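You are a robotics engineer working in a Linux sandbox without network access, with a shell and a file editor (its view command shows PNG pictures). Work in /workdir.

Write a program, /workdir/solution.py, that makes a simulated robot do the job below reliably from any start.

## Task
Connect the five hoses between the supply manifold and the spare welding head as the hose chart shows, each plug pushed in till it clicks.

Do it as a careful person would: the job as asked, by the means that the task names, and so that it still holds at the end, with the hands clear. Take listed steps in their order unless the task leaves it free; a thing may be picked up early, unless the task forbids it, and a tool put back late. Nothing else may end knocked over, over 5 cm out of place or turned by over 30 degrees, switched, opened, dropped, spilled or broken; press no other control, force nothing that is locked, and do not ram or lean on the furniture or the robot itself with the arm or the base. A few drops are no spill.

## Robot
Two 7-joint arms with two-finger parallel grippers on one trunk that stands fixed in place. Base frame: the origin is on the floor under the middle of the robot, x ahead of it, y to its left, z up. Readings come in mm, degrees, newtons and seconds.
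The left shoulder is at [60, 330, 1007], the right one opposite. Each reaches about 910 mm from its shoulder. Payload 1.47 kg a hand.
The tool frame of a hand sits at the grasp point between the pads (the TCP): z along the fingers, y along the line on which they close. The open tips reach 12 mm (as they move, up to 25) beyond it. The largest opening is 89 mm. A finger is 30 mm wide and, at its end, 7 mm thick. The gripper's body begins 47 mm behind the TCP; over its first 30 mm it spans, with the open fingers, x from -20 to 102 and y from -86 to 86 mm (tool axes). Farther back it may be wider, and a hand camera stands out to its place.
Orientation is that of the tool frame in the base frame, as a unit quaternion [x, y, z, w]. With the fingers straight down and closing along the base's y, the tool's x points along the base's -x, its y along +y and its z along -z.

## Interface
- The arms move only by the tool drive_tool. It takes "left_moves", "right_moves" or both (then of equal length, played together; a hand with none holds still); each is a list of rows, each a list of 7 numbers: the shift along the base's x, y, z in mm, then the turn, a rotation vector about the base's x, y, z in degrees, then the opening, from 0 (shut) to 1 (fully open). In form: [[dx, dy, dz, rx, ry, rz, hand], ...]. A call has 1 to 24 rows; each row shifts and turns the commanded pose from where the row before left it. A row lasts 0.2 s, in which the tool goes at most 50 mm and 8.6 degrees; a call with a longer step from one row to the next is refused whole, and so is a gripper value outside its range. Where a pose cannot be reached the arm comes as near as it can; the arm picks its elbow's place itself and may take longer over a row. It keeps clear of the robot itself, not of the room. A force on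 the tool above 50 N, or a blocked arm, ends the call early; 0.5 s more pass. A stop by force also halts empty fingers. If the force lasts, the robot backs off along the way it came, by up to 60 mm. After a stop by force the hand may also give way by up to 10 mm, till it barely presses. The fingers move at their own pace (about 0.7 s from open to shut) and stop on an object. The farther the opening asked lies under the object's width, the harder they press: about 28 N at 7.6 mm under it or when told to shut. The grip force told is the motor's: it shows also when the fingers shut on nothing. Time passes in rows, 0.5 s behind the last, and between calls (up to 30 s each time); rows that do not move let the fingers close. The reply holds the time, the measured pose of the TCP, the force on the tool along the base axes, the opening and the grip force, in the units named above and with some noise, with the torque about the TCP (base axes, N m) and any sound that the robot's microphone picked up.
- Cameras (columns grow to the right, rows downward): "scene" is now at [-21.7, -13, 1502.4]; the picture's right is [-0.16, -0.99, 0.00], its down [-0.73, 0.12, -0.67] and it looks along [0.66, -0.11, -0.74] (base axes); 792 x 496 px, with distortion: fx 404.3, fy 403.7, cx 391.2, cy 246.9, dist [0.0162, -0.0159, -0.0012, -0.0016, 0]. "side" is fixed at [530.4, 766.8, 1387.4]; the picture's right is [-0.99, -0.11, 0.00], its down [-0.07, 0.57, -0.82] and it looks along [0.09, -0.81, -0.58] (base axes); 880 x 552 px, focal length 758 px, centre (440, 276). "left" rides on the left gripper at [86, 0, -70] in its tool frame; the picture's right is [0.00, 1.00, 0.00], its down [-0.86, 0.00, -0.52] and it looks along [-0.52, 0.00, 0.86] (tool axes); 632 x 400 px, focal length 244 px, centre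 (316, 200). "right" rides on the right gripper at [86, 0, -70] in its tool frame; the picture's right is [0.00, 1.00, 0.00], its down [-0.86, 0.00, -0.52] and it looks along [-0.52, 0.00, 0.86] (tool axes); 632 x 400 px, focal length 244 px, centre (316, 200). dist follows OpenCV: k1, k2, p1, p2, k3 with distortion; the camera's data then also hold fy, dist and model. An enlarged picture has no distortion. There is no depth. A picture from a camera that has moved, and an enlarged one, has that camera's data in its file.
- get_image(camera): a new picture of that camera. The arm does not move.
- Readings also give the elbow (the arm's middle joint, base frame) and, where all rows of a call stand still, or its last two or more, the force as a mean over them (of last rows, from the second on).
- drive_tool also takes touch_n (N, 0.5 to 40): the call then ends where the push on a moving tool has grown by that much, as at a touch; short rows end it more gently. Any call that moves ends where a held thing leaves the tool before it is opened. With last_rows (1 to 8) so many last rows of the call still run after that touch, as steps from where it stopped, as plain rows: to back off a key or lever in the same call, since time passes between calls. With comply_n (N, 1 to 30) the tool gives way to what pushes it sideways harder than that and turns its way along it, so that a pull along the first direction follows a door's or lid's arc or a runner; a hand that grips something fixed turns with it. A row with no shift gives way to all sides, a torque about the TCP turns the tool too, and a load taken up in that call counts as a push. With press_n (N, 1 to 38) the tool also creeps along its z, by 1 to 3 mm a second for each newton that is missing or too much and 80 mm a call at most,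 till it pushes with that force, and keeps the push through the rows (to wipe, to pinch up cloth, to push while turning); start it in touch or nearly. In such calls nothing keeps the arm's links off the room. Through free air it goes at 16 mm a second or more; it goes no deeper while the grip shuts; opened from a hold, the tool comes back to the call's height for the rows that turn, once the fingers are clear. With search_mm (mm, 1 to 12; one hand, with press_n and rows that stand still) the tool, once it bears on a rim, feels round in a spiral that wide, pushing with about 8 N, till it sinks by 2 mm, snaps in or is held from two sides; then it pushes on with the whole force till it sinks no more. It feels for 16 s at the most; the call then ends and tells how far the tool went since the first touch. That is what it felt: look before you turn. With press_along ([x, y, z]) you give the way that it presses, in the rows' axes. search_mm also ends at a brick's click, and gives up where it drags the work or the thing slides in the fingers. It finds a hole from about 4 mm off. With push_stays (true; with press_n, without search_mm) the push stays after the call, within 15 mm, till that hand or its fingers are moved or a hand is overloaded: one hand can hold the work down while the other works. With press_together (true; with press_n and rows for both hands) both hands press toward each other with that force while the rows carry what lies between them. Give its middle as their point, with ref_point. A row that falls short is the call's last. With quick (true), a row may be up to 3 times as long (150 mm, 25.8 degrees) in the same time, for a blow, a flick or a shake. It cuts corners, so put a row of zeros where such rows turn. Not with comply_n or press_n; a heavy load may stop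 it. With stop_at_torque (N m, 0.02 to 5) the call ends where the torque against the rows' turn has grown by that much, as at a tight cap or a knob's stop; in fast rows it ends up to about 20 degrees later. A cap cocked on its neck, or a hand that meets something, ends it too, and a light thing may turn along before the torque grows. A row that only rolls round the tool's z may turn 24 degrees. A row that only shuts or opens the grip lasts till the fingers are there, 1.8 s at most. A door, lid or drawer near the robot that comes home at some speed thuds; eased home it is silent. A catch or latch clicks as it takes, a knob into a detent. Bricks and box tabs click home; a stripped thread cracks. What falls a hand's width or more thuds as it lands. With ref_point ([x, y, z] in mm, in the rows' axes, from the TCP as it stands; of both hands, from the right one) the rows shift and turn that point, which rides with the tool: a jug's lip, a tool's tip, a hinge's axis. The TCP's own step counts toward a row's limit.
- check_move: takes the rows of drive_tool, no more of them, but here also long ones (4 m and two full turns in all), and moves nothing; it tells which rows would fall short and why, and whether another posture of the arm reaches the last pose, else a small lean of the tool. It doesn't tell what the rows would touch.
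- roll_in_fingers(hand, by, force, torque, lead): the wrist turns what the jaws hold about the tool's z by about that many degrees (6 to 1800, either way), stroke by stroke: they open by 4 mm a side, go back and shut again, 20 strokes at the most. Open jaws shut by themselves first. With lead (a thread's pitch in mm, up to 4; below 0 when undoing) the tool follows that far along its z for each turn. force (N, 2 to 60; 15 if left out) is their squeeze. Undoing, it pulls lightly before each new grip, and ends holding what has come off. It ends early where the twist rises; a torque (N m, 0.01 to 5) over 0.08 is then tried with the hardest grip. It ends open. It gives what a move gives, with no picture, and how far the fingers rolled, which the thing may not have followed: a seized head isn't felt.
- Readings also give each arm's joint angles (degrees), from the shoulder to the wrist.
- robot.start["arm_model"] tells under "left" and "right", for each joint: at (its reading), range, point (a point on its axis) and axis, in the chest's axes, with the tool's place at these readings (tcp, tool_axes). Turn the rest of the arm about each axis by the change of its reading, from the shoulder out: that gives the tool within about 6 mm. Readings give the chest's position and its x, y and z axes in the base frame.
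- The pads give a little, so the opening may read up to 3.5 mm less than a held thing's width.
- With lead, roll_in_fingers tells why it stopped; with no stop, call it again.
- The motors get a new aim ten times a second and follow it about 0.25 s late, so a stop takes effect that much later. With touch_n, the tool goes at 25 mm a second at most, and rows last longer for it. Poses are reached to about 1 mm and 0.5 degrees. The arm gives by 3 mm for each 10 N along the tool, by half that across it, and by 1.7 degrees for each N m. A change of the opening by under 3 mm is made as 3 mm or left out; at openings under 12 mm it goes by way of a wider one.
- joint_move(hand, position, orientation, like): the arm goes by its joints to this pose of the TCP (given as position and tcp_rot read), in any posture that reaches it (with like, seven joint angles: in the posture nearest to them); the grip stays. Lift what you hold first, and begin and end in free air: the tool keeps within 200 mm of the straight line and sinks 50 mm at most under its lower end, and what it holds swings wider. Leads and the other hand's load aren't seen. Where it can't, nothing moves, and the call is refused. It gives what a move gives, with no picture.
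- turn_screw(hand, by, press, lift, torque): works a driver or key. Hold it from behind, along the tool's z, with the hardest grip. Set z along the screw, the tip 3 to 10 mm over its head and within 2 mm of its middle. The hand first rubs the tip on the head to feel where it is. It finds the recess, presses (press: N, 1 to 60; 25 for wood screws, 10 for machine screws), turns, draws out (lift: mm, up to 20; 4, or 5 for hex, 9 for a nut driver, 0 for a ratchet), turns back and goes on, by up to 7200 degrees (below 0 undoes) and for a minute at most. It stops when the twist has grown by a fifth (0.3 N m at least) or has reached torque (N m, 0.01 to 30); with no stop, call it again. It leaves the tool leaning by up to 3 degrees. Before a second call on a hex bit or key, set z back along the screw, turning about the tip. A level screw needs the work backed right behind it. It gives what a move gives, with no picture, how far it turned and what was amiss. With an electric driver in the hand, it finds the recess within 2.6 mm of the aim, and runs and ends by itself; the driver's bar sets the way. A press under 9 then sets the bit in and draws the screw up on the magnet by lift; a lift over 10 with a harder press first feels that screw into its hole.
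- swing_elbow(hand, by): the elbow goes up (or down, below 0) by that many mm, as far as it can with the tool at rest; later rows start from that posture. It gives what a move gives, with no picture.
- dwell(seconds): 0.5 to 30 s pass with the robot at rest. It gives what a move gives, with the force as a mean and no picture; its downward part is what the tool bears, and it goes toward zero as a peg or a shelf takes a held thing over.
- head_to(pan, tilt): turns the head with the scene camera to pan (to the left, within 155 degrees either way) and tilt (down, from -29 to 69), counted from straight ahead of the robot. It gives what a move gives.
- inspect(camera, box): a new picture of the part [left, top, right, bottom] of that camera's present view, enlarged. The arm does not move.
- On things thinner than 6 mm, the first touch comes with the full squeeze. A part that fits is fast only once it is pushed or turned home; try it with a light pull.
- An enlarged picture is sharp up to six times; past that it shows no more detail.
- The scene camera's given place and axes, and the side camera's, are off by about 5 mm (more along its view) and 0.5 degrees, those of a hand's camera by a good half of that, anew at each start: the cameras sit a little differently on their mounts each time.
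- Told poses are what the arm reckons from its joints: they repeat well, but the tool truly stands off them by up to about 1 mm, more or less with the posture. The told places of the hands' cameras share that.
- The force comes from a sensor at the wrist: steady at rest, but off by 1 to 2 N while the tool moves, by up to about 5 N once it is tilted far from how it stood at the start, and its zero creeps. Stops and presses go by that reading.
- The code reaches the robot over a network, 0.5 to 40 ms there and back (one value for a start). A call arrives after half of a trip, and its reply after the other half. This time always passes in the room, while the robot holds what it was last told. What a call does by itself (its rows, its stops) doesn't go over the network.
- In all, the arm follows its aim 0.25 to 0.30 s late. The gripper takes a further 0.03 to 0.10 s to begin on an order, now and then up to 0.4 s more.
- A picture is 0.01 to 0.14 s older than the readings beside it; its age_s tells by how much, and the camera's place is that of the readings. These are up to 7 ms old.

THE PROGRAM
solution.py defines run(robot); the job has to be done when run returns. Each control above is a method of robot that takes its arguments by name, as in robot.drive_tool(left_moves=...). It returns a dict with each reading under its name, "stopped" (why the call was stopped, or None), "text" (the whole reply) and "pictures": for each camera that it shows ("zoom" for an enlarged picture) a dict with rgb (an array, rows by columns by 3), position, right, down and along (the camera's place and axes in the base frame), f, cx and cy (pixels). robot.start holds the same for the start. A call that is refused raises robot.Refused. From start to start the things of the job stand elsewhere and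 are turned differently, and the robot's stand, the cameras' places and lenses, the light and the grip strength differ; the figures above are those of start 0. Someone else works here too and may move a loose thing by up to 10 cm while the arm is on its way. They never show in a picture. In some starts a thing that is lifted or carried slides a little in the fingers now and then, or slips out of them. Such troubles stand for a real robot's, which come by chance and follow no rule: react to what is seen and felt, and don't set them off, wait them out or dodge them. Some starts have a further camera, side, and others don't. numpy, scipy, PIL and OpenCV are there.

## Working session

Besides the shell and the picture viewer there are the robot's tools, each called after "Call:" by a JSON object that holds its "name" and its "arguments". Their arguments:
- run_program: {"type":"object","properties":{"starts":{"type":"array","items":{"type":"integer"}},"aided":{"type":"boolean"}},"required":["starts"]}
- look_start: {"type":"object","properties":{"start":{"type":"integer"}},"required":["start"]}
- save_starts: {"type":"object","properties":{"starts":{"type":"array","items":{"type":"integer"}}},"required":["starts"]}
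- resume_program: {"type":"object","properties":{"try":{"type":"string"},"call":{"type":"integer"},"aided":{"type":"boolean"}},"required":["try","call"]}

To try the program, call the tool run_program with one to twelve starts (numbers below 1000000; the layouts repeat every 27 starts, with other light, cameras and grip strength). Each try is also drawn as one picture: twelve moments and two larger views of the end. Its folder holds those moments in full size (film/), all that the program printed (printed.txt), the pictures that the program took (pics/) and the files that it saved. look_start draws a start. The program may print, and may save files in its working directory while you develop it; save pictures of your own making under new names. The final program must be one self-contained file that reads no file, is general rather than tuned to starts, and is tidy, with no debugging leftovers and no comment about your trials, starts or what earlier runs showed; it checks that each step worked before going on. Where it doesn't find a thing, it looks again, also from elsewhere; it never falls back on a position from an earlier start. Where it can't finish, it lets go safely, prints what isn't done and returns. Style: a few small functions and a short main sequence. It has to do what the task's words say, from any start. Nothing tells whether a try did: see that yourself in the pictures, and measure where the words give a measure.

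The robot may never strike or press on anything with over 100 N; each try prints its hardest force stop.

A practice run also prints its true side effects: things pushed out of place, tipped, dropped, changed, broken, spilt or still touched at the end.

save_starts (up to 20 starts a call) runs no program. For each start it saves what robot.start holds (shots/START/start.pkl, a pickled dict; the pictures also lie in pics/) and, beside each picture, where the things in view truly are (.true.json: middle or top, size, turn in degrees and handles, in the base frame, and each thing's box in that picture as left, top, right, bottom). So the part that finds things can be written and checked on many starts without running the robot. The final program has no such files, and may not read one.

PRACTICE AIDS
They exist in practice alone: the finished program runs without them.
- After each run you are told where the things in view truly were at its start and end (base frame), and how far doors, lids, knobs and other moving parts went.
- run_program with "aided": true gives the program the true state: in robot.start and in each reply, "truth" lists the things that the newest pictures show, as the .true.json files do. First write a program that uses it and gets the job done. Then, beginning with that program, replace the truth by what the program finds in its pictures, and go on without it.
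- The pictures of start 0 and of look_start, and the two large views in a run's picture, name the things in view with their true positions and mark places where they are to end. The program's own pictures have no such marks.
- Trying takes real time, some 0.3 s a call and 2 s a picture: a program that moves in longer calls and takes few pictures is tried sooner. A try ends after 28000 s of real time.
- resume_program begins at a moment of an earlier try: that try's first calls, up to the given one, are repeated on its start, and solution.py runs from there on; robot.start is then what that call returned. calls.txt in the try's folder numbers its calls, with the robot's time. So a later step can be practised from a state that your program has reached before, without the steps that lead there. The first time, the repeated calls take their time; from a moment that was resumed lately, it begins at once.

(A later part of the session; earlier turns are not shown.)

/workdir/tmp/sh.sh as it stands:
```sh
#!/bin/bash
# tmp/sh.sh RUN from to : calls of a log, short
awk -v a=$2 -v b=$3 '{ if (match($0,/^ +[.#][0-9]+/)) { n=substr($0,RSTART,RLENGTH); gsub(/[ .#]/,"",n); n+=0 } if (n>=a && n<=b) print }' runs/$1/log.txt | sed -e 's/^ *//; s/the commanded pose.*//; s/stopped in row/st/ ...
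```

Call:
{"name": "run_program", "arguments": {"starts": [29,30,33,34,36,37,38,39,41,45,50,53], "aided": true}}

```text
start 29: the program ran to its end; ended at 1602 s after 667 calls; force stops 0; side effects: red hose is still touched; picture: runs/032_start29/film.png
truly, at the start (base frame, mm): blue hose middle [700.0, 157.0, 744.0]; blue hose plug middle [788.0, 16.0, 747.0], turned 5.0 degrees; blue hose plug middle [742.0, 11.0, 747.0], turned -173.0 degrees; red hose middle [594.0, -140.0, 744.0]; red hose plug middle [595.0, 25.0, 747.0], turned 117.0 degrees; red hose plug middle [641.0, 18.0, 747.0], turned 60.0 degrees; green hose middle [698.0, 242.0, 746.0]; green hose plug middle [688.0, 74.0, 747.0], turned -3.0 degrees; green hose plug middle [649.0, 100.0, 747.0], turned 125.0 degrees; yellow hose middle [675.0, -256.0, 745.0]; yellow hose plug middle [655.0, -93.0, 747.0], turned -1.0 degrees; yellow hose plug middle [692.0, -93.0, 747.0], turned 0.0 degrees; white hose middle [739.0, -340.0, 744.0]; white hose plug middle [608.0, -442.0, 747.0], turned 124.0 degrees; white hose plug middle [585.0, -395.0, 747.0], turned 26.0 degrees
truly, at the end (base frame, mm): blue hose middle [592.0, 106.0, 779.0]; blue hose plug middle [716.0, -64.0, 798.0], turned -94.0 degrees; blue hose plug middle [718.0, 268.0, 798.0], turned 91.0 degrees; red hose middle [586.0, 60.0, 762.0]; red hose plug middle [718.0, -112.0, 798.0], turned -76.0 degrees; red hose plug middle [718.0, 220.0, 798.0], turned -90.0 degrees; green hose middle [629.0, 80.0, 788.0]; green hose plug middle [718.0, -159.0, 798.0], turned 87.0 degrees; green hose plug middle [718.0, 315.0, 798.0], turned 92.0 degrees; yellow hose middle [585.0, -43.0, 781.0]; yellow hose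 plug middle [718.0, -208.0, 798.0], turned -91.0 degrees; yellow hose plug middle [717.0, 123.0, 798.0], turned 91.0 degrees; white hose middle [462.0, 29.0, 598.0]; white hose plug middle [478.0, 26.0, 321.0], turned -92.0 degrees; white hose plug middle [610.0, 46.0, 794.0], turned -85.0 degrees
END calls 666 clock 1601.5 real 2662

start 30: the program ran to its end; ended at 1397 s after 491 calls; force stops 0; side effects: none; picture: runs/032_start30/film.png
truly, at the start (base frame, mm): blue hose middle [701.0, 126.0, 744.0]; blue hose plug middle [803.0, 14.0, 747.0], turned -19.0 degrees; blue hose plug middle [759.0, 28.0, 747.0], turned 163.0 degrees; red hose middle [702.0, -197.0, 744.0]; red hose plug middle [641.0, -57.0, 747.0], turned -147.0 degrees; red hose plug middle [679.0, -31.0, 747.0], turned 38.0 degrees; green hose middle [554.0, 305.0, 744.0]; green hose plug middle [597.0, 146.0, 747.0], turned -35.0 degrees; green hose plug middle [551.0, 141.0, 747.0], turned -127.0 degrees; yellow hose middle [596.0, -90.0, 744.0]; yellow hose plug middle [631.0, 55.0, 747.0], turned 177.0 degrees; yellow hose plug middle [677.0, 54.0, 747.0], turned 1.0 degrees; white hose middle [729.0, -350.0, 744.0]; white hose plug middle [602.0, -452.0, 747.0], turned -74.0 degrees; white hose plug middle [576.0, -414.0, 747.0], turned -86.0 degrees
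truly, at the end (base frame, mm): blue hose middle [603.0, 115.0, 774.0]; blue hose plug middle [717.0, -64.0, 798.0], turned -89.0 degrees; blue hose plug middle [718.0, 268.0, 798.0], turned 91.0 degrees; red hose middle [590.0, 48.0, 776.0]; red hose plug middle [718.0, -112.0, 798.0], turned -91.0 degrees; red hose plug middle [718.0, 220.0, 798.0], turned 93.0 degrees; green hose middle [624.0, 78.0, 794.0]; green hose plug middle [718.0, 315.0, 798.0], turned -88.0 degrees; green hose plug middle [718.0, -160.0, 798.0], turned 88.0 degrees; yellow hose middle [597.0, -51.0, 778.0]; yellow hose plug middle [718.0, 124.0, 798.0], turned -88.0 degrees; yellow hose plug middle [718.0, -208.0, 798.0], turned -90.0 degrees; white hose middle [606.0, -43.0, 787.0]; white hose plug middle [718.0, 172.0, 798.0], turned -88.0 degrees; white hose plug middle [718.0, -256.0, 798.0], turned -85.0 degrees
all five hoses are connected
END calls 491 clock 1397.3 real 2359

start 33: the program ran to its end; ended at 1342 s after 508 calls; force stops 0; side effects: green hose a on the floor; green hose b on the floor; picture: runs/032_start33/film.png
truly, at the start (base frame, mm): blue hose middle [709.0, 242.0, 744.0]; blue hose plug middle [716.0, 74.0, 747.0], turned -23.0 degrees; blue hose plug middle [673.0, 90.0, 747.0], turned 160.0 degrees; red hose middle [603.0, -122.0, 744.0]; red hose plug middle [552.0, 36.0, 747.0], turned 168.0 degrees; red hose plug middle [597.0, 28.0, 747.0], turned -9.0 degrees; green hose middle [504.0, 268.0, 743.0]; green hose plug middle [560.0, 113.0, 747.0], turned 12.0 degrees; green hose plug middle [515.0, 103.0, 747.0], turned 13.0 degrees; yellow hose middle [535.0, -241.0, 744.0]; yellow hose plug middle [525.0, -76.0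, 747.0], turned 161.0 degrees; yellow hose plug middle [571.0, -80.0, 747.0], turned -4.0 degrees; white hose middle [804.0, -371.0, 744.0]; white hose plug middle [671.0, -468.0, 747.0], turned 158.0 degrees; white hose plug middle [649.0, -428.0, 747.0], turned -99.0 degrees
truly, at the end (base frame, mm): blue hose middle [585.0, 114.0, 776.0]; blue hose plug middle [718.0, -64.0, 798.0], turned 88.0 degrees; blue hose plug middle [718.0, 268.0, 798.0], turned 90.0 degrees; red hose middle [590.0, 63.0, 776.0]; red hose plug middle [718.0, -112.0, 798.0], turned -92.0 degrees; red hose plug middle [718.0, 219.0, 798.0], turned 92.0 degrees; green hose middle [455.0, 263.0, 4.0]; green hose plug middle [291.0, 313.0, 7.0], turned 61.0 degrees; green hose plug middle [374.0, 421.0, 7.0], turned 40.0 degrees; yellow hose middle [583.0, -44.0, 774.0]; yellow hose plug middle [718.0, -208.0, 798.0], turned -91.0 degrees; yellow hose plug middle [718.0, 124.0, 798.0], turned -89.0 degrees; white hose middle [606.0, -43.0, 785.0]; white hose plug middle [718.0, 172.0, 798.0], turned -89.0 degrees; white hose plug middle [718.0, -256.0, 798.0], turned -73.0 degrees
END calls 508 clock 1342.3 real 2328

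start 34: the program ran to its end; ended at 970 s after 354 calls; force stops 0; side effects: none; picture: runs/032_start34/film.png
truly, at the start (base frame, mm): blue hose middle [601.0, 273.0, 745.0]; blue hose plug middle [671.0, 125.0, 747.0], turned -161.0 degrees; blue hose plug middle [607.0, 106.0, 747.0], turned -175.0 degrees; red hose middle [524.0, -118.0, 743.0]; red hose plug middle [568.0, 41.0, 747.0], turned -24.0 degrees; red hose plug middle [610.0, 22.0, 747.0], turned -24.0 degrees; green hose middle [576.0, 341.0, 746.0]; green hose plug middle [597.0, 177.0, 753.0], turned -9.0 degrees; green hose plug middle [503.0, 184.0, 747.0], turned -18.0 degrees; yellow hose middle [664.0, -151.0, 747.0]; yellow hose plug middle [667.0, -33.0, 747.0], turned 53.0 degrees; yellow hose plug middle [703.0, -4.0, 747.0], turned 38.0 degrees; white hose middle [697.0, -444.0, 744.0]; white hose plug middle [534.0, -423.0, 747.0], turned 115.0 degrees; white hose plug middle [546.0, -379.0, 747.0], turned -143.0 degrees
truly, at the end (base frame, mm): blue hose middle [581.0, 108.0, 782.0]; blue hose plug middle [718.0, -64.0, 798.0], turned 90.0 degrees; blue hose plug middle [718.0, 268.0, 798.0], turned -93.0 degrees; red hose middle [587.0, 49.0, 768.0]; red hose plug middle [718.0, -112.0, 798.0], turned 90.0 degrees; red hose plug middle [718.0, 220.0, 798.0], turned -81.0 degrees; green hose middle [638.0, 79.0, 793.0]; green hose plug middle [718.0, -160.0, 798.0], turned 89.0 degrees; green hose plug middle [718.0, 315.0, 798.0], turned -82.0 degrees; yellow hose middle [595.0, -34.0, 783.0]; yellow hose plug middle [718.0, 124.0, 798.0], turned -90.0 degrees; yellow hose plug middle [718.0, -208.0, 798.0], turned 90.0 degrees; white hose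 middle [608.0, -43.0, 802.0]; white hose plug middle [718.0, -256.0, 798.0], turned -79.0 degrees; white hose plug middle [718.0, 172.0, 798.0], turned -90.0 degrees
all five hoses are connected
END calls 354 clock 969.9 real 1819

start 36: the program ran to its end; ended at 1251 s after 460 calls; force stops 0; side effects: none; picture: runs/032_start36/film.png
truly, at the start (base frame, mm): blue hose middle [709.0, 196.0, 744.0]; blue hose plug middle [706.0, 29.0, 747.0], turned -31.0 degrees; blue hose plug middle [666.0, 52.0, 747.0], turned 151.0 degrees; red hose middle [587.0, -153.0, 744.0]; red hose plug middle [565.0, 11.0, 747.0], turned 173.0 degrees; red hose plug middle [611.0, 10.0, 747.0], turned 142.0 degrees; green hose middle [563.0, 359.0, 744.0]; green hose plug middle [589.0, 196.0, 747.0], turned -139.0 degrees; green hose plug middle [543.0, 195.0, 747.0], turned -36.0 degrees; yellow hose middle [553.0, -229.0, 745.0]; yellow hose plug middle [537.0, -65.0, 747.0], turned -1.0 degrees; yellow hose plug middle [577.0, -67.0, 747.0], turned -3.0 degrees; white hose middle [774.0, -458.0, 744.0]; white hose plug middle [611.0, -436.0, 747.0], turned 114.0 degrees; white hose plug middle [623.0, -392.0, 747.0], turned -143.0 degrees
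truly, at the end (base frame, mm): blue hose middle [592.0, 101.0, 772.0]; blue hose plug middle [718.0, -64.0, 798.0], turned 90.0 degrees; blue hose plug middle [718.0, 268.0, 798.0], turned -81.0 degrees; red hose middle [583.0, 52.0, 772.0]; red hose plug middle [718.0, 220.0, 798.0], turned -87.0 degrees; red hose plug middle [718.0, -112.0, 798.0], turned 90.0 degrees; green hose middle [627.0, 78.0, 788.0]; green hose plug middle [718.0, 316.0, 798.0], turned -89.0 degrees; green hose plug middle [718.0, -159.0, 798.0], turned 87.0 degrees; yellow hose middle [587.0, -41.0, 768.0]; yellow hose plug middle [718.0, -208.0, 798.0], turned -85.0 degrees; yellow hose plug middle [718.0, 124.0, 798.0], turned -90.0 degrees; white hose middle [615.0, -43.0, 795.0]; white hose plug middle [718.0, -256.0, 798.0], turned 45.0 degrees; white hose plug middle [718.0, 172.0, 798.0], turned -88.0 degrees
all five hoses are connected
END calls 460 clock 1250.6 real 2216

start 37: the program ran to its end; ended at 1027 s after 367 calls; force stops 0; side effects: none; picture: runs/032_start37/film.png
truly, at the start (base frame, mm): blue hose middle [691.0, 252.0, 744.0]; blue hose plug middle [697.0, 87.0, 747.0], turned -146.0 degrees; blue hose plug middle [651.0, 92.0, 747.0], turned -43.0 degrees; red hose middle [621.0, -210.0, 744.0]; red hose plug middle [623.0, -45.0, 747.0], turned 31.0 degrees; red hose plug middle [669.0, -52.0, 747.0], turned 134.0 degrees; green hose middle [538.0, 213.0, 744.0]; green hose plug middle [581.0, 54.0, 747.0], turned -133.0 degrees; green hose plug middle [536.0, 48.0, 747.0], turned -30.0 degrees; yellow hose middle [513.0, -215.0, 744.0]; yellow hose plug middle [514.0, -50.0, 747.0], turned -8.0 degrees; yellow hose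 plug middle [560.0, -57.0, 747.0], turned -8.0 degrees; white hose middle [814.0, -349.0, 744.0]; white hose plug middle [695.0, -463.0, 747.0], turned 166.0 degrees; white hose plug middle [668.0, -426.0, 747.0], turned -91.0 degrees
truly, at the end (base frame, mm): blue hose middle [585.0, 99.0, 767.0]; blue hose plug middle [718.0, -64.0, 798.0], turned 90.0 degrees; blue hose plug middle [718.0, 268.0, 798.0], turned -72.0 degrees; red hose middle [585.0, 53.0, 770.0]; red hose plug middle [718.0, 220.0, 798.0], turned -88.0 degrees; red hose plug middle [718.0, -112.0, 798.0], turned 90.0 degrees; green hose middle [627.0, 78.0, 787.0]; green hose plug middle [718.0, 316.0, 798.0], turned -88.0 degrees; green hose plug middle [718.0, -160.0, 798.0], turned 88.0 degrees; yellow hose middle [586.0, -46.0, 771.0]; yellow hose plug middle [718.0, -208.0, 798.0], turned 90.0 degrees; yellow hose plug middle [718.0, 124.0, 798.0], turned -75.0 degrees; white hose middle [606.0, -45.0, 786.0]; white hose plug middle [718.0, 172.0, 798.0], turned -88.0 degrees; white hose plug middle [718.0, -256.0, 798.0], turned -92.0 degrees
all five hoses are connected
END calls 367 clock 1027.1 real 1844

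start 38: the program ran to its end; ended at 1254 s after 456 calls; force stops 0; side effects: none; picture: runs/032_start38/film.png
truly, at the start (base frame, mm): blue hose middle [574.0, 207.0, 744.0]; blue hose plug middle [661.0, 67.0, 747.0], turned -116.0 degrees; blue hose plug middle [618.0, 48.0, 747.0], turned -14.0 degrees; red hose middle [687.0, -181.0, 744.0]; red hose plug middle [626.0, -41.0, 747.0], turned -150.0 degrees; red hose plug middle [665.0, -17.0, 747.0], turned -169.0 degrees; green hose middle [700.0, 384.0, 744.0]; green hose plug middle [697.0, 219.0, 747.0], turned -149.0 degrees; green hose plug middle [652.0, 226.0, 747.0], turned -46.0 degrees; yellow hose middle [574.0, -91.0, 744.0]; yellow hose plug middle [515.0, 63.0, 747.0], turned 136.0 degrees; yellow hose plug middle [560.0, 73.0, 747.0], turned 82.0 degrees; white hose middle [751.0, -412.0, 744.0]; white hose plug middle [600.0, -478.0, 747.0], turned 146.0 degrees; white hose plug middle [588.0, -434.0, 747.0], turned -112.0 degrees
truly, at the end (base frame, mm): blue hose middle [583.0, 103.0, 774.0]; blue hose plug middle [718.0, 268.0, 798.0], turned -89.0 degrees; blue hose plug middle [718.0, -64.0, 798.0], turned 90.0 degrees; red hose middle [582.0, 52.0, 774.0]; red hose plug middle [718.0, 220.0, 798.0], turned -89.0 degrees; red hose plug middle [718.0, -112.0, 798.0], turned 72.0 degrees; green hose middle [629.0, 78.0, 792.0]; green hose plug middle [718.0, -160.0, 798.0], turned -91.0 degrees; green hose plug middle [718.0, 316.0, 798.0], turned 92.0 degrees; yellow hose middle [631.0, -37.0, 781.0]; yellow hose plug middle [718.0, 124.0, 798.0], turned -88.0 degrees; yellow hose plug middle [718.0, -208.0, 798.0], turned -92.0 degrees; white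 hose middle [618.0, -43.0, 796.0]; white hose plug middle [718.0, -256.0, 798.0], turned -87.0 degrees; white hose plug middle [718.0, 172.0, 798.0], turned -90.0 degrees
all five hoses are connected
END calls 456 clock 1254.0 real 2166

start 39: the program ran to its end; ended at 1101 s after 409 calls; force stops 0; side effects: none; picture: runs/032_start39/film.png
truly, at the start (base frame, mm): blue hose middle [706.0, 203.0, 744.0]; blue hose plug middle [705.0, 36.0, 747.0], turned -27.0 degrees; blue hose plug middle [663.0, 55.0, 747.0], turned 156.0 degrees; red hose middle [522.0, -144.0, 744.0]; red hose plug middle [517.0, 21.0, 747.0], turned 34.0 degrees; red hose plug middle [563.0, 16.0, 747.0], turned 136.0 degrees; green hose middle [488.0, 393.0, 735.0]; green hose plug middle [558.0, 246.0, 747.0], turned 20.0 degrees; green hose plug middle [514.0, 231.0, 747.0], turned 19.0 degrees; yellow hose middle [591.0, -282.0, 744.0]; yellow hose plug middle [592.0, -120.0, 747.0], turned 166.0 degrees; yellow hose plug middle [638.0, -122.0, 747.0], turned 140.0 degrees; white hose middle [784.0, -392.0, 744.0]; white hose plug middle [625.0, -435.0, 747.0], turned 146.0 degrees; white hose plug middle [620.0, -389.0, 747.0], turned 103.0 degrees
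truly, at the end (base frame, mm): blue hose middle [592.0, 98.0, 779.0]; blue hose plug middle [718.0, -64.0, 798.0], turned 90.0 degrees; blue hose plug middle [718.0, 268.0, 798.0], turned -79.0 degrees; red hose middle [583.0, 60.0, 775.0]; red hose plug middle [718.0, 220.0, 798.0], turned -88.0 degrees; red hose plug middle [718.0, -112.0, 798.0], turned 90.0 degrees; green hose middle [625.0, 78.0, 792.0]; green hose plug middle [718.0, 315.0, 798.0], turned 92.0 degrees; green hose plug middle [718.0, -160.0, 798.0], turned 89.0 degrees; yellow hose middle [587.0, -37.0, 773.0]; yellow hose plug middle [718.0, -208.0, 798.0], turned -66.0 degrees; yellow hose plug middle [718.0, 124.0, 798.0], turned -90.0 degrees; white hose middle [617.0, -41.0, 797.0]; white hose plug middle [718.0, -256.0, 798.0], turned -80.0 degrees; white hose plug middle [718.0, 172.0, 798.0], turned -90.0 degrees
all five hoses are connected
END calls 409 clock 1100.7 real 1883

start 41: the program ran to its end; ended at 1136 s after 401 calls; force stops 0; side effects: none; picture: runs/032_start41/film.png
truly, at the start (base frame, mm): blue hose middle [568.0, 277.0, 746.0]; blue hose plug middle [698.0, 172.0, 747.0], turned 75.0 degrees; blue hose plug middle [635.0, 122.0, 747.0], turned 72.0 degrees; red hose middle [714.0, -246.0, 744.0]; red hose plug middle [656.0, -102.0, 747.0], turned -152.0 degrees; red hose plug middle [696.0, -80.0, 747.0], turned 33.0 degrees; green hose middle [591.0, 225.0, 745.0]; green hose plug middle [572.0, 62.0, 747.0], turned 164.0 degrees; green hose plug middle [513.0, 76.0, 747.0], turned 69.0 degrees; yellow hose middle [625.0, -109.0, 744.0]; yellow hose plug middle [619.0, 42.0, 747.0], turned -168.0 degrees; yellow hose plug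 middle [663.0, 53.0, 747.0], turned 16.0 degrees; white hose middle [744.0, -408.0, 744.0]; white hose plug middle [582.0, -435.0, 747.0], turned -119.0 degrees; white hose plug middle [581.0, -390.0, 747.0], turned 126.0 degrees
truly, at the end (base frame, mm): blue hose middle [582.0, 99.0, 777.0]; blue hose plug middle [718.0, 268.0, 798.0], turned -89.0 degrees; blue hose plug middle [718.0, -64.0, 798.0], turned 89.0 degrees; red hose middle [592.0, 49.0, 776.0]; red hose plug middle [718.0, -112.0, 798.0], turned -91.0 degrees; red hose plug middle [718.0, 220.0, 798.0], turned 91.0 degrees; green hose middle [624.0, 77.0, 794.0]; green hose plug middle [718.0, 316.0, 798.0], turned -89.0 degrees; green hose plug middle [718.0, -160.0, 798.0], turned 89.0 degrees; yellow hose middle [586.0, -38.0, 777.0]; yellow hose plug middle [718.0, 124.0, 798.0], turned -89.0 degrees; yellow hose plug middle [718.0, -208.0, 798.0], turned 89.0 degrees; white hose middle [613.0, -43.0, 801.0]; white hose plug middle [718.0, -256.0, 798.0], turned -98.0 degrees; white hose plug middle [718.0, 172.0, 798.0], turned -90.0 degrees
all five hoses are connected
END calls 401 clock 1136.2 real 2001

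start 45: the program ran to its end; ended at 898 s after 332 calls; force stops 0; side effects: none; picture: runs/032_start45/film.png
truly, at the start (base frame, mm): blue hose middle [618.0, 164.0, 744.0]; blue hose plug middle [727.0, 43.0, 747.0], turned 28.0 degrees; blue hose plug middle [691.0, 14.0, 747.0], turned -51.0 degrees; red hose middle [670.0, -119.0, 744.0]; red hose plug middle [580.0, 19.0, 747.0], turned 136.0 degrees; red hose plug middle [621.0, 38.0, 747.0], turned 114.0 degrees; green hose middle [489.0, 298.0, 736.0]; green hose plug middle [561.0, 151.0, 747.0], turned 19.0 degrees; green hose plug middle [516.0, 136.0, 747.0], turned 20.0 degrees; yellow hose middle [538.0, -259.0, 744.0]; yellow hose plug middle [527.0, -95.0, 747.0], turned 36.0 degrees; yellow hose plug middle [573.0, -98.0, 747.0], turned 139.0 degrees; white hose middle [813.0, -355.0, 744.0]; white hose plug middle [695.0, -469.0, 747.0], turned 166.0 degrees; white hose plug middle [668.0, -432.0, 747.0], turned -91.0 degrees
truly, at the end (base frame, mm): blue hose middle [587.0, 94.0, 774.0]; blue hose plug middle [718.0, -64.0, 798.0], turned 90.0 degrees; blue hose plug middle [718.0, 268.0, 798.0], turned -82.0 degrees; red hose middle [583.0, 58.0, 773.0]; red hose plug middle [718.0, -112.0, 798.0], turned -91.0 degrees; red hose plug middle [718.0, 220.0, 798.0], turned 92.0 degrees; green hose middle [639.0, 80.0, 798.0]; green hose plug middle [718.0, -160.0, 798.0], turned 89.0 degrees; green hose plug middle [718.0, 316.0, 798.0], turned 91.0 degrees; yellow hose middle [585.0, -38.0, 780.0]; yellow hose plug middle [718.0, -208.0, 798.0], turned 49.0 degrees; yellow hose plug middle [718.0, 124.0, 798.0], turned -90.0 degrees; white hose middle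 [607.0, -42.0, 783.0]; white hose plug middle [718.0, 172.0, 798.0], turned -90.0 degrees; white hose plug middle [718.0, -256.0, 798.0], turned -84.0 degrees
all five hoses are connected
END calls 332 clock 897.6 real 1586

start 50: the program ran to its end; ended at 1168 s after 428 calls; force stops 0; side effects: none; picture: runs/032_start50/film.png
truly, at the start (base frame, mm): blue hose middle [624.0, 196.0, 745.0]; blue hose plug middle [690.0, 43.0, 747.0], turned 3.0 degrees; blue hose plug middle [644.0, 36.0, 747.0], turned 7.0 degrees; red hose middle [696.0, -213.0, 747.0]; red hose plug middle [641.0, -74.0, 747.0], turned -154.0 degrees; red hose plug middle [679.0, -48.0, 748.0], turned -176.0 degrees; green hose middle [530.0, 230.0, 743.0]; green hose plug middle [639.0, 106.0, 747.0], turned 32.0 degrees; green hose plug middle [601.0, 81.0, 747.0], turned 33.0 degrees; yellow hose middle [621.0, -264.0, 744.0]; yellow hose plug middle [547.0, -116.0, 747.0], turned 89.0 degrees; yellow hose plug middle [591.0, -102.0, 747.0], turned -171.0 degrees; white hose middle [741.0, -414.0, 744.0]; white hose plug middle [586.0, -470.0, 747.0], turned -131.0 degrees; white hose plug middle [576.0, -425.0, 747.0], turned 168.0 degrees
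truly, at the end (base frame, mm): blue hose middle [581.0, 95.0, 776.0]; blue hose plug middle [718.0, 268.0, 798.0], turned -89.0 degrees; blue hose plug middle [718.0, -64.0, 798.0], turned 89.0 degrees; red hose middle [591.0, 66.0, 768.0]; red hose plug middle [718.0, -112.0, 798.0], turned 84.0 degrees; red hose plug middle [718.0, 220.0, 798.0], turned -89.0 degrees; green hose middle [642.0, 76.0, 799.0]; green hose plug middle [718.0, 316.0, 798.0], turned -89.0 degrees; green hose plug middle [718.0, -160.0, 798.0], turned -91.0 degrees; yellow hose middle [585.0, -42.0, 785.0]; yellow hose plug middle [718.0, -208.0, 798.0], turned 4.0 degrees; yellow hose plug middle [718.0, 124.0, 798.0], turned -90.0 degrees; white hose middle [619.0, -42.0, 799.0]; white hose plug middle [718.0, -256.0, 798.0], turned -76.0 degrees; white hose plug middle [718.0, 172.0, 798.0], turned -89.0 degrees
all five hoses are connected
END calls 428 clock 1168.0 real 2101

start 53: the program ran to its end; ended at 1444 s after 524 calls; force stops 0; side effects: none; picture: runs/032_start53/film.png
truly, at the start (base frame, mm): blue hose middle [609.0, 227.0, 748.0]; blue hose plug middle [704.0, 94.0, 747.0], turned 21.0 degrees; blue hose plug middle [663.0, 73.0, 747.0], turned 27.0 degrees; red hose middle [620.0, -228.0, 745.0]; red hose plug middle [659.0, -70.0, 747.0], turned 75.0 degrees; red hose plug middle [683.0, -81.0, 749.0], turned -135.0 degrees; green hose middle [622.0, 352.0, 744.0]; green hose plug middle [595.0, 189.0, 747.0], turned -102.0 degrees; green hose plug middle [552.0, 203.0, 747.0], turned -175.0 degrees; yellow hose middle [521.0, -65.0, 743.0]; yellow hose plug middle [565.0, 98.0, 747.0], turned -20.0 degrees; yellow hose plug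 middle [604.0, 72.0, 747.0], turned -20.0 degrees; white hose middle [782.0, -369.0, 744.0]; white hose plug middle [646.0, -463.0, 747.0], turned 157.0 degrees; white hose plug middle [626.0, -421.0, 747.0], turned -101.0 degrees
truly, at the end (base frame, mm): blue hose middle [583.0, 96.0, 772.0]; blue hose plug middle [718.0, -63.0, 798.0], turned -92.0 degrees; blue hose plug middle [718.0, 268.0, 798.0], turned 89.0 degrees; red hose middle [584.0, 50.0, 771.0]; red hose plug middle [718.0, 220.0, 798.0], turned -86.0 degrees; red hose plug middle [717.0, -112.0, 798.0], turned 89.0 degrees; green hose middle [638.0, 80.0, 802.0]; green hose plug middle [718.0, -159.0, 798.0], turned 88.0 degrees; green hose plug middle [718.0, 315.0, 798.0], turned -83.0 degrees; yellow hose middle [587.0, -45.0, 765.0]; yellow hose plug middle [718.0, -208.0, 798.0], turned 91.0 degrees; yellow hose plug middle [718.0, 124.0, 798.0], turned -85.0 degrees; white hose middle [613.0, -45.0, 802.0]; white hose plug middle [718.0, 172.0, 798.0], turned 92.0 degrees; white hose plug middle [718.0, -255.0, 798.0], turned -90.0 degrees
all five hoses are connected
END calls 524 clock 1443.8 real 2461
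```

```bash
cd /workdir && python3 tmp/ov2.py 032 29 30 33 34 36 37 38 39 41 45 50 53 2>&1 | cut -c1-260
```

```text
start29:
  #26 t36 red r  >P + +
  #81 t191 blue l HOSE >H !#113closed to 0.0 mm  + S +
  #181 t462 green l HOSE >H !#219left does not see green + +
  #261 t700 white r HOSE >H !#316left did not arrive  !!
  #329 t922 yellow r HOSE >H !#370right does not see yellow S + +
  #412 t1159 white l HOSE !#414no place to grip white hose where  !!
  #419 t1170 white l HOSE !#421no place to grip white hose where  !!
  #426 t1180 white l HOSE !#428no place to grip white hose where  !!
  #433 t1190 white l HOSE !#435no place to grip white hose where  !!
  #440 t1200 white l HOSE >H !#445something lies under left hand !!
  #453 t1227 white l HOSE !#455no place to grip white hose where  !!
  #460 t1236 white l HOSE >P !#472left did not arrive  !! !#474left did not arrive  !#476left did not arrive 
  #482 t1279 white l  >P !#491something lies under left hand !!
  #497 t1300 white l HOSE !#499no place to grip white hose where  !!
  #504 t1310 white l HOSE >H !#509something lies under left hand !!
  #517 t1337 white l HOSE >H !#527left did not arrive  !! !#529left did not arrive 
  #535 t1376 white l HOSE !#537no place to grip white hose where  !!
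  #542 t1384 white l HOSE !#544no place to grip white hose where  !!
  #549 t1392 white l HOSE !#551no place to grip white hose where  !!
  #556 t1401 white l HOSE >H !#563closed to 0.0 mm  !!
  #571 t1430 white l HOSE >H !#576something lies under left hand !!
  #584 t1456 white l HOSE >P !#590left does not see white !!
  #595 t1470 white l HOSE !#597no place to grip white hose where  !!
  #602 t1479 white l HOSE >H !#607something lies under left hand !!
  #615 t1504 white l HOSE !#617no place to grip white hose where  !!
  #622 t1512 white l HOSE !#624no place to grip white hose where  !!
  #629 t1521 white l  >P !#635left does not see white !!
  #640 t1537 white l HOSE >H !#651left did not arrive  !! !#653left did not arrive  !#655left did not arrive 
  #661 t1590 white l HOSE >H !#666something lies under left hand !!
start30:
  #26 t32 red r  >P [: thud', 'stop] !#39right did not arrive  !!
  #45 t71 blue l HOSE >H !#74blue does not hang still S + S +
  #149 t362 red r HOSE >H + S +
  #223 t594 yellow r HOSE >H + S - gNon
  #302 t831 yellow l  REDO [: pop']] S + +
  #351 t989 green l HOSE >H + S +
  #427 t1221 white r  >P S + S +
  check all five hoses are connected
start33:
  #26 t32 blue l HOSE >H !#56hose slipped from left hand !! [: thud, thud']]
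  #68 t158 blue r HOSE >H !#93right did not arrive  !!
  #106 t274 red r HOSE >H + +
  #182 t499 yellow r  >P S + S - gNon
  #248 t677 yellow l  REDO [: pop']] + +
  #301 t825 blue l HOSE >H !#322right does not see blue !#333right does not see blue + +
  #397 t1096 white r  >P S + +
  check
  check gNon gNon
  check
  check gNon gNon
  check
  check gNon gNon not done: green hose to NOZZLE not done: green hose to ARGON
start34:
  #26 t34 red l  >P + +
  #82 t189 yellow r HOSE >H S + S +
  #159 t414 green l  >P + +
  #215 t572 blue l HOSE >H + S +
  #290 t798 white r  >P + +
  check all five hoses are connected
start36:
  #26 t32 blue l  >P S S + S +
  #90 t215 yellow r  >P + +
  #145 t370 red r HOSE >H [: thud']] S + S +
  #229 t611 green l HOSE >H S + +
  #305 t840 white r  >P - S - gNon g2.4 +
  #394 t1057 white r  REDO [: pop']] S + S +
  check all five hoses are connected
start37:
  #26 t32 blue l  >P S + +
  #83 t199 red r HOSE >H [: thud']] + +
  #154 t416 yellow l  >P S + S +
  #213 t584 green l HOSE >H S + +
  #286 t803 white r  >P S + S - g2.8 +
  check all five hoses are connected
start38:
  #26 t33 red r  >P + +
  #82 t185 yellow r HOSE >H !#98left does not see yellow !#105left does not see yellow S - + gNon
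  #180 t462 yellow r  REDO [: pop']] + +
  #228 t605 blue l HOSE >H + S +
  #309 t832 green l HOSE >H !#327right does not see green + S +
  #391 t1075 white r  >P S + +
  check all five hoses are connected
start39:
  #26 t32 blue l  >P [: thud', 'stop] !#56left did not arrive  !!
  #68 t166 yellow r  >P + +
  #123 t322 blue l  >P + +
  #179 t478 red r HOSE >H + +
  #251 t698 green l  >P + +
  #307 t854 white r  >P !#319right did not arrive  !!
  #328 t895 white r  >P - + g3.2 +
  check all five hoses are connected
start41:
  #26 t32 red r HOSE >H S + S +
  #112 t289 yellow r HOSE >H + +
  #184 t504 blue l HOSE >H + +
  #259 t730 green l HOSE >H S + +
  #336 t958 white r  >P S + +
  check all five hoses are connected
start45:
  #26 t32 blue l  >P + +
  #83 t189 red r HOSE >H + +
  #155 t409 yellow r  >P S + +
  #211 t564 green l  >P + +
  #269 t727 white r  >P S + +
  check all five hoses are connected
start50:
  #26 t34 red r  >P + +
  #81 t190 yellow r  >P + +
  #137 t346 blue l HOSE >H + +
  #213 t566 green l HOSE >H + - [: thud']] gNon
  #302 t817 green l  REDO [: pop']] !#320right does not see green + +
  #362 t990 white r  >P + +
  check all five hoses are connected
start53:
  #26 t33 yellow l  >P S + +
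  #83 t190 red r HOSE >H S + S +
  #160 t443 blue l HOSE >H + S +
  #241 t679 green l  >P + +
  #297 t839 white r  >P S !#345left did not arrive (out of reach) !!
  #359 t1019 white l HOSE >H !#369left did not arrive  !! !#371left did not arrive 
  #377 t1064 white l HOSE !#379no place to grip white hose where  !!
  #384 t1075 white l HOSE !#386no place to grip white hose where  !!
  #391 t1083 white l HOSE >H !#396something lies under left hand !!
  #404 t1116 white l HOSE >H !#409something lies under left hand !!
  #416 t1139 white l HOSE >H !#445white does not hang still S + S +
  check all five hoses are connected
```

```bash
cd /workdir && tmp/sh.sh 032_start33 36 106 | cut -c1-200 | grep -v "joint_move\|fit_sleeve"; echo; tmp/sh.sh 032_start30 34 45 | cut -c1-200
```

```text
.36 t65 l n23 d[ -0.7 0. 229.8] T7 -> [611,322.7,1101] F[-0.3,-0.3,-1.1] gap3.6 
.37 t75 l n24 d[ -0.7 -193.9 136.4] T7 -> [610.4,128.1,1237.5] F[-0.2,-0.5,-1.2] gap3.6 
.38 t80 l n11 d[ -0.3 -88.8 62.5] T7 -> [610.8,40.2,1300.2] F[-0.7,-0.4,-1.5] gap3.6 
.39 dwell None [('b',[692,-46,959],22),('b',[734,-82,1160],34)]
.40 t88 r n15 d[148.4 320.8 260.3] -> [488.6,-158.6,1259.4] F[0.5,-0.1,-0.4] gap88.7 
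.41 inspect right p12 [('b',[693,-43,958],21),('b',[735,-80,1159],34)]
.42 t90 r n7 d[198.7 -71.5 -97.1] -> [687.3,-228.9,1164.1] F[0.9,2.6,-2.4] gap88.7 
.43 inspect right p13 [('b',[693,-42,958],21),('b',[735,-79,1159],34)]
.44 t92 r n7 d[-124.9 110.6 4.8] -> [563,-118.7,1167.5] F[0.7,1.1,-0.8] gap88.7 
.45 inspect right p14 [('b',[693,-43,958],21),('b',[735,-79,1158],34)]
.46 t95 r n7 d[146.9 -50.8 -49. ] -> [710,-171.1,1118.1] F[0.7,1.9,-2.6] gap88.7 
.47 inspect right p15 [('b',[693,-43,958],21),('b',[735,-79,1158],34)]
.48 t97 r n7 d[-147.8 54. 44.7] -> [562,-116.9,1163.9] F[0.1,0.4,-0.6] gap88.7 
.49 inspect right p16 [('b',[693,-43,958],21),('b',[735,-79,1158],34)]
.50 t99 r n7 d[147.7 -51.5 -51.5] -> [710.3,-168.2,1111.1] F[1,2.2,-2.8] gap88.7 
.51 inspect right p17 [('b',[693,-43,958],21),('b',[735,-79,1157],34)]
.52 t100 r n3 d[ -48.9 41.8 -100.3] -> [660.8,-126.5,1011] F[0.7,3.2,-3.5] gap44.9 
.53 t104 r n9 d[ 23.2 69.5 -33. ] T7 -> [684.3,-56.9,978.3] F[0.8,2.6,-3.4] gap44.9 
.54 t105 r n1 d[0. 0. 0.] -> [684.3,-57.2,978.2] F[0.7,2.5,-3.5] gap13.6 
.55 t116 l n24 d[ -0.4 33.4 -234.5] T7 -> [610.8,73.9,1064.5] F[-0.8,0.6,0] gap3.6 
.55 t116 r n24 d[-41.5 -23.9 -54.8] T7 -> [643.8,-81.7,922.9] F[0.9,0.9,-1.3] gap13.6 
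.56 t124 l n19 d[ -0.4 26.4 -185.7] T7 -> [610.4,100.1,878.8] F[-0.3,0.5,-0.2] gap2.7 
.56 t124 r n19 d[-32.8 -18.9 -43.4] T7 -> [611.7,-100.7,879.4] F[0.3,-0.1,-0.2] gap13.6 
#56 t124 RAISE the hose slipped from the left hand
setback: the hose slipped from the left hand
.57 t125 l n1 d[0. 0. 0.] -> [610.5,99.7,878.9] F[0,0.2,-0.2] gap24.8 
.58 t129 l n10 d[ 0.1 -0.4 90. ] T7 -> [610.5,100.2,969] F[0.2,0.2,-0.4] gap25.2 
.59 t132 l n12 d[-270.5 379.8 31. ] -> [340.3,480.6,999.2] F[0.2,0.3,0] gap88.7 
#60 t142 SOUND ['heard: thud,thud']
.60 t142 r n24 d[ 23.4 -231.1 0.5] T7 -> [634.9,-331,879] F[0.1,0.5,-0.2] gap13.6 ['heard: thud,thud']
.61 t144 r n5 d[ 4.9 -48.2 0.1] T7 -> [640.2,-378.9,879.4] F[0.2,0.4,-0.2] gap13.6 
.62 t148 r n10 d[ -0.2 -1.1 -94.4] T7 -> [640.5,-379.6,785] F[0,0,-0.2] gap13.6 
.63 t150 r n1 d[0. 0. 0.] -> [640.4,-379.7,784.8] F[0.1,0.1,-0.3] gap24.8 
.64 t154 r n10 d[ 0. 0. 90.] T7 -> [640.1,-379.2,875.3] F[0,0.3,-0.5] gap24.8 
.65 t154 r n1 d[ 0. 0. 24.7] -> [640.8,-379.9,901.1] F[0,0.4,-0.4] gap24.8 
.66 t158 r n12 d[-300.8 -100.1 98.9] -> [339,-479.5,998.5] F[0.4,0.3,-0.3] gap88.7 
.67 inspect scene p18 [('g',[291,313,7],90),('g',[374,421,7],90)]
.68 inspect scene p19 [('g',[291,313,7],90),('g',[374,421,7],90)]
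#68 t158 best_spot -> Spot(13.1 blue right->HOSE [ 704. -316.] az-113 tilt0 None) hang511 covered ['blue','red']
.69 t161 r n10 d[ 325.5 163.5 -112.1] -> [665.3,-316,886.9] F[0.2,0,-1.2] gap88.7 
.70 get_image right p20 [('g',[291,313,7],90),('g',[374,421,7],90)]
#70 t161 confirm_spot -> Spot(10.5 blue right->HOSE [ 660. -148.] az-31 tilt15 None) hang345 
.71 t163 r n5 d[-11.8 168. -16.9] -> [653.1,-146.8,868.7] F[0.4,-0.3,-0.9] gap25.7 
.72 t166 r n3 d[ 0.4 -1.2 -53.7] T7 -> [653.5,-148.3,815.5] F[0.6,0,-0.8] gap25.7 
.73 t171 r n24 d[ 0. 0.3 -49.9] T4 -> [653.6,-148.7,769.5] F[0.5,0,0] gap25.7 ['st 22 (right hand): TOUCH; 
.74 t172 r n1 d[ 0. 0. -1.2] -> [653.6,-148.7,769.5] F[0.1,0,1.5] gap25.7 
.75 t173 r n1 d[0. 0. 0.] -> [653.3,-148.8,768.9] F[0.2,0,0.1] gap5.3 
.76 t174 r n3 d[ 0. 0. 25.] T7 -> [653,-148.3,793.6] F[0.4,0,-1.4] gap4.8 
.77 t178 r n9 d[-43. -0.5 76.4] T7 -> [609.7,-149.9,869] F[0.2,0.1,-1.5] gap4.8 
.78 t188 r n24 d[ 0.3 0. 231. ] T7 -> [610,-149.1,1100] F[1.1,1.3,-2.8] gap4.8 
.79 t198 r n23 d[ 0. 109.1 194.5] T7 -> [610,-41.4,1295.4] F[0.7,2.2,-5.3] gap3.2 
.80 dwell None [('b',[658,11,1008],10),('b',[639,-21,988],7),('g',[291,313,7],90),('g',[374,421,7],90)]
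.81 t206 l n15 d[ 147.6 -324.2 260. ] -> [487.7,156.2,1258.5] F[0.4,-0.2,-0.6] gap88.7 
.82 inspect left p21 [('b',[655,12,1008],11),('b',[638,-14,989],6),('g',[291,313,7],90),('g',[374,421,7],90)]
.83 t208 l n7 d[198.8 72.5 -96.2] -> [686.4,228.3,1163.3] F[0.4,-0.5,-0.6] gap88.7 
.84 inspect left p22 [('b',[654,10,1008],11),('b',[638,-17,989],6),('g',[291,313,7],90),('g',[374,421,7],90)]
.85 t212 l n7 d[-160.9 -137.6 52. ] -> [526.4,92.4,1214.7] F[0.1,-0.3,-0.4] gap88.7 
.86 inspect left p23 [('b',[654,10,1008],12),('b',[635,-21,988],8),('g',[291,313,7],90),('g',[374,421,7],90)]
.87 t214 l n7 d[146.6 49.5 -49.8] -> [671.3,141,1165.2] F[0.4,-0.6,-0.8] gap88.7 
.88 inspect left p24 [('b',[654,10,1008],12),('b',[636,-21,988],7),('g',[291,313,7],90),('g',[374,421,7],90)]
.89 t216 l n5 d[ -31.4 -33.3 -137.9] -> [639.5,107.7,1027.6] F[0.2,-1.1,-0.9] gap45.6 
.90 t220 l n9 d[ 13.3 -78.7 -6.3] T7 -> [653.4,29.6,1021.2] F[0.2,-1.2,-1.1] gap45.6 
.91 t222 l n1 d[0. 0. 0.] -> [653.5,29.8,1021.3] F[0.2,-1.2,-1] gap13.9 
.92 t232 l n24 d[-24.9 40.1 -80.7] T7 -> [630.1,69.9,938.5] F[0.5,-0.2,-0.6] gap13.9 
.92 t232 r n24 d[ 0. -33.5 -237.4] T7 -> [609.9,-75.2,1058.2] F[-0.1,-0.1,-1.3] gap3.2 
.93 t237 l n18 d[-18.6 30.1 -60.6] T7 -> [617.4,91.8,895.5] F[0.1,-0.3,-0.4] gap13.9 ['st 13 (right hand): the held thing left the tool; 
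.93 t237 r n18 d[ 0. -25.1 -178. ] T7 -> [610.5,-93.5,930.7] F[0,-0.3,-0.6] gap0 ['st 13 (right hand): the held thing left the tool; 
#93 t237 RAISE the right hand did not arrive (st 13 (right hand): the hel
setback: the right hand did not arrive (st 13 (right hand): the held thing left the tool; 
.94 t238 r n1 d[0. 0. 0.] -> [610.7,-93.3,930.2] F[-0.4,0,-0.3] gap24.8 
.95 t242 r n10 d[-8.9 12.4 88.7] T7 -> [601,-81.5,1019.3] F[0.3,-0.4,-0.6] gap24.8 
.96 t246 r n12 d[-261. -398.5 -19.3] -> [340.6,-479.1,1000.7] F[0.4,-0.2,0] gap88.7 
.97 t256 l n24 d[ 18.7 238.5 -12.8] T7 -> [636.9,329.9,883.5] F[0.3,0,-0.1] gap13.9 
.98 t259 l n5 d[ 3.9 49.7 -2.7] T7 -> [640.8,378.6,881.2] F[-0.1,-0.3,-0.1] gap13.9 
.99 t263 l n10 d[ -0.8 1.4 -96.2] T7 -> [639.7,380.1,785.5] F[0.3,0.1,-0.2] gap13.9 
.100 t264 l n1 d[0. 0. 0.] -> [639.7,380.1,785.6] F[0.1,0,-0.2] gap24.5 
.101 t268 l n10 d[-0.2 0.3 90. ] T7 -> [639.4,379.8,875.6] F[0,0.1,-0.4] gap24.5 
.102 t269 l n1 d[ 0. 0. 24.4] -> [639.6,380.3,899.6] F[0.2,-0.1,-0.1] gap24.5 
.103 t272 l n12 d[-299.6 99.7 100.4] -> [339.8,479.2,1000.4] F[0.3,0.2,-0.1] gap88.7 
.105 inspect scene p25 [('g',[291,313,7],90),('g',[374,421,7],90)]
.106 inspect scene p26 [('g',[291,313,7],90),('g',[374,421,7],90)]
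#106 t274 best_spot -> Spot(6.5 red right->HOSE [ 650. -308.] az68 tilt0 None) hang334 covered []

.34 t48 r n3 d[ 0.7 -0.1 -57.3] T7 -> [651.8,-68.4,812.7] F[-0.4,-0.2,0] gap24.8 
.35 t52 r n24 d[ 0.3 -0.1 -49.5] T4 -> [653,-68.5,770] F[-0.7,-0.5,1.1] gap24.8 ['st 20 (right hand): TOUCH; 
.36 t53 r n1 d[0. 0. 0.] -> [651.7,-68.6,770] F[-0.3,-0.1,0.7] gap14 
.37 t55 r n3 d[ 0. 0. 25.] T7 -> [651.8,-68.4,794.6] F[-0.2,-0.1,-0.6] gap14 
.38 t59 r n9 d[-41.8 -0.2 75.4] T7 -> [610.8,-68.9,870.2] F[-0.3,-0.3,0] gap14 
#39 t62 SOUND ['heard: thud','st 6 (right hand): the held thing left the tool; 
.39 t62 r n24 d[ -0.7 -133.5 190.2] T7 -> [610.8,-101.5,916.8] F[-0.5,-0.1,-0.3] gap0 ['heard: thud','st 6 (right hand): the held thing left the tool; 
#39 t62 RAISE the right hand did not arrive (st 6 (right hand): the held
setback: the right hand did not arrive (st 6 (right hand): the held thing left the tool; 
.40 t62 l n1 d[ 0.3 -1. -0.5] -> [339.8,479.6,1000.6] F[0.2,0.2,-0.1] gap88.7 
.41 t63 r n1 d[0. 0. 0.] -> [610.8,-101.4,916.9] F[-0.4,-0.1,-0.2] gap24.8 
.42 t68 r n9 d[ 9.2 -25.6 85.8] T7 -> [619.8,-126.8,1002.5] F[-0.3,-0.1,0.1] gap24.8 
.43 t71 r n16 d[-279.8 -353.2 -2.5] -> [339.4,-480.2,999.3] F[-0.2,-0.4,-0.2] gap88.7 
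.44 inspect scene p14 [('r',[612,-46,753],94)]
.45 inspect scene p15 [('r',[612,-46,753],94)]
#45 t71 best_spot -> Spot(8.9 blue left->HOSE [648. 198.] az-45 tilt8 None) hang382 covered []
```

```bash
cd /workdir && tmp/sh.sh 032_start39 50 68 | cut -c1-200 | grep -v "joint_move\|fit_sleeve"; echo; tmp/sh.sh 032_start39 314 328 | cut -c1-200; python3 tmp/seq.py 032_start33 0 6 3
```

```text
.50 t106 r n7 d[147.6 -51.3 -50.3] -> [624.3,-64.8,1067.5] F[-0.2,0,-0.2] gap88.9 
.51 inspect right p17 [('b',[607,62,914],20),('b',[629,21,1475],153)]
.52 t108 r n6 d[ -38.4 30. -141.3] -> [585.9,-34.7,926.7] F[-0.2,0.1,-0.2] gap45.1 
.53 t112 r n8 d[13.9 78.7 -0.5] T7 -> [599,44.2,925.1] F[-0.3,0.1,-0.4] gap45.1 
.54 t113 r n1 d[0. 0. 0.] -> [598.9,44.1,925.1] F[-0.4,0.1,-0.3] gap13.6 
.55 t123 l n24 d[ -10.6 101.9 -214.9] T7 -> [600.8,139.9,1254.2] F[0.2,-0.2,-0.3] gap14 
.55 t123 r n24 d[ -6.3 -48.2 26.2] T7 -> [591.7,-4.1,951.2] F[-0.1,0.1,-0.6] gap13.6 
#56 t132 SOUND ['heard: thud','st 23 (right hand): the held thing left the tool; 
.56 t132 l n24 d[ -10.6 101.9 -214.9] T7 -> [591.6,233.7,1052.9] F[0.2,-0.2,-0.7] gap14 ['heard: thud','st 23 (right hand): the held thing left the tool; 
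.56 t132 r n24 d[ -6.3 -48.2 26.2] T7 -> [584.8,-48.6,975.7] F[-0.3,0.2,-0.4] gap0 ['heard: thud','st 23 (right hand): the held thing left the tool; 
#56 t132 RAISE the left hand did not arrive (st 23 (right hand): the held
setback: the left hand did not arrive (st 23 (right hand): the held thing left the tool; 
.57 t133 r n1 d[0. 0. 0.] -> [584.8,-48.6,975.7] F[-0.1,0.2,-0.3] gap24.8 
.58 t138 r n10 d[-2.4 -1.7 90. ] T7 -> [582.9,-50.6,1065.6] F[-0.3,0.4,-0.3] gap24.8 
.59 t141 r n13 d[-242.9 -429.4 -65.6] -> [339.3,-479.7,999.9] F[0.1,0.1,-0.1] gap88.9 
.60 t151 l n24 d[ 48.4 146.3 -172.9] T7 -> [639.4,380.3,879.7] F[0.1,-0.3,-0.8] gap14 
.61 t155 l n10 d[ 0.6 -0.3 -94.7] T7 -> [639.9,380.5,784.5] F[0.1,-0.1,-0.6] gap14 
.62 t156 l n1 d[0. 0. 0.] -> [640.7,380.2,785] F[0.2,-0.1,-0.5] gap24.8 
.63 t160 l n9 d[ 0.6 -0.4 90. ] T7 -> [641.3,380.4,874.5] F[0.2,0,-0.5] gap24.8 
.64 t161 l n2 d[ 0. 0. 25.5] -> [641.2,379.6,900.5] F[0.3,0,-0.5] gap24.8 
.65 t164 l n12 d[-301.2 100.4 99.5] -> [340,481,1000] F[0.2,-0.1,-0.6] gap88.5 
.67 inspect scene p18 
.68 inspect scene p19 
#68 t166 best_spot -> Spot(2.8 yellow right->plug [ 636. -133.] az90 tilt12 Plug([ 636. -128. 747.] yaw90 pitch0 1.05)) hang520 covered []

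.314 inspect right p68 
#314 t865 fit_sleeve -> Plug([ 626.9 -406.7 745. ] yaw-166.6 pitch1.6 0.71) ERR [-2.9 0.9 -1.8] tilt 90
.315 t868 r n1 d[-33.5 -8.7 -13.1] -> [636.9,-404.6,869.4] F[-0.1,-0.1,-0.3] gap24.5 
.316 t870 r n3 d[ -0.4 0.2 -56.8] T7 -> [636.4,-404.2,812.6] F[-0.1,-0.3,-0.4] gap24.5 
.317 t875 r n24 d[ 0.1 -0.2 -49.4] T4 -> [636.9,-404.1,770.3] F[-0.2,-0.1,0.4] gap24.5 ['st 19 (right hand): TOUCH; 
.318 t876 r n1 d[0. 0. 0.] -> [636.8,-404.2,770.2] F[0,-0.2,-0.3] gap14 
.319 t877 r n3 d[ 0. 0. 25.] T7 -> [636.4,-404.7,795.1] F[-0.1,-0.1,-0.4] gap0 ['st 3 (right hand): the held thing left the tool; 
#319 t877 RAISE the right hand did not arrive (st 3 (right hand): the held
setback: the right hand did not arrive (st 3 (right hand): the held thing left the tool; 
.320 t878 l n1 d[0.9 0.1 0.7] -> [340.4,479.7,1000.6] F[0.3,-0.8,-0.5] gap88.9 
.321 t879 r n1 d[0. 0. 0.] -> [636.5,-404.6,795.1] F[-0.2,-0.1,-0.4] gap24.8 
.322 t883 r n10 d[18.2 4.6 88. ] T7 -> [654.2,-400.1,883.4] F[-0.1,-0.2,-0.4] gap24.8 
.323 t884 r n1 d[ 0. 0. 16.6] -> [654,-399.2,899.7] F[-0.1,-0.6,-0.4] gap24.8 
.324 t889 r n24 d[-269.1 -69.3 86. ] -> [385.5,-468.9,986.1] F[0.1,0.1,-0.3] gap88.9 
.325 t890 r n4 d[-44.9 -11.5 14.3] -> [340.3,-481,1000.3] F[-0.2,-0.3,-0.4] gap88.9 
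.326 t895 joint_move right 
.327 inspect scene p69 
.328 inspect scene p70 
#328 t895 best_spot -> Spot(5.1 white right->plug [ 635. -401.] az-165 tilt12 Plug([ 630. -402. 747.] yaw-165 pitch0 1.04)) hang520 covered ['blue','red','yellow']
```

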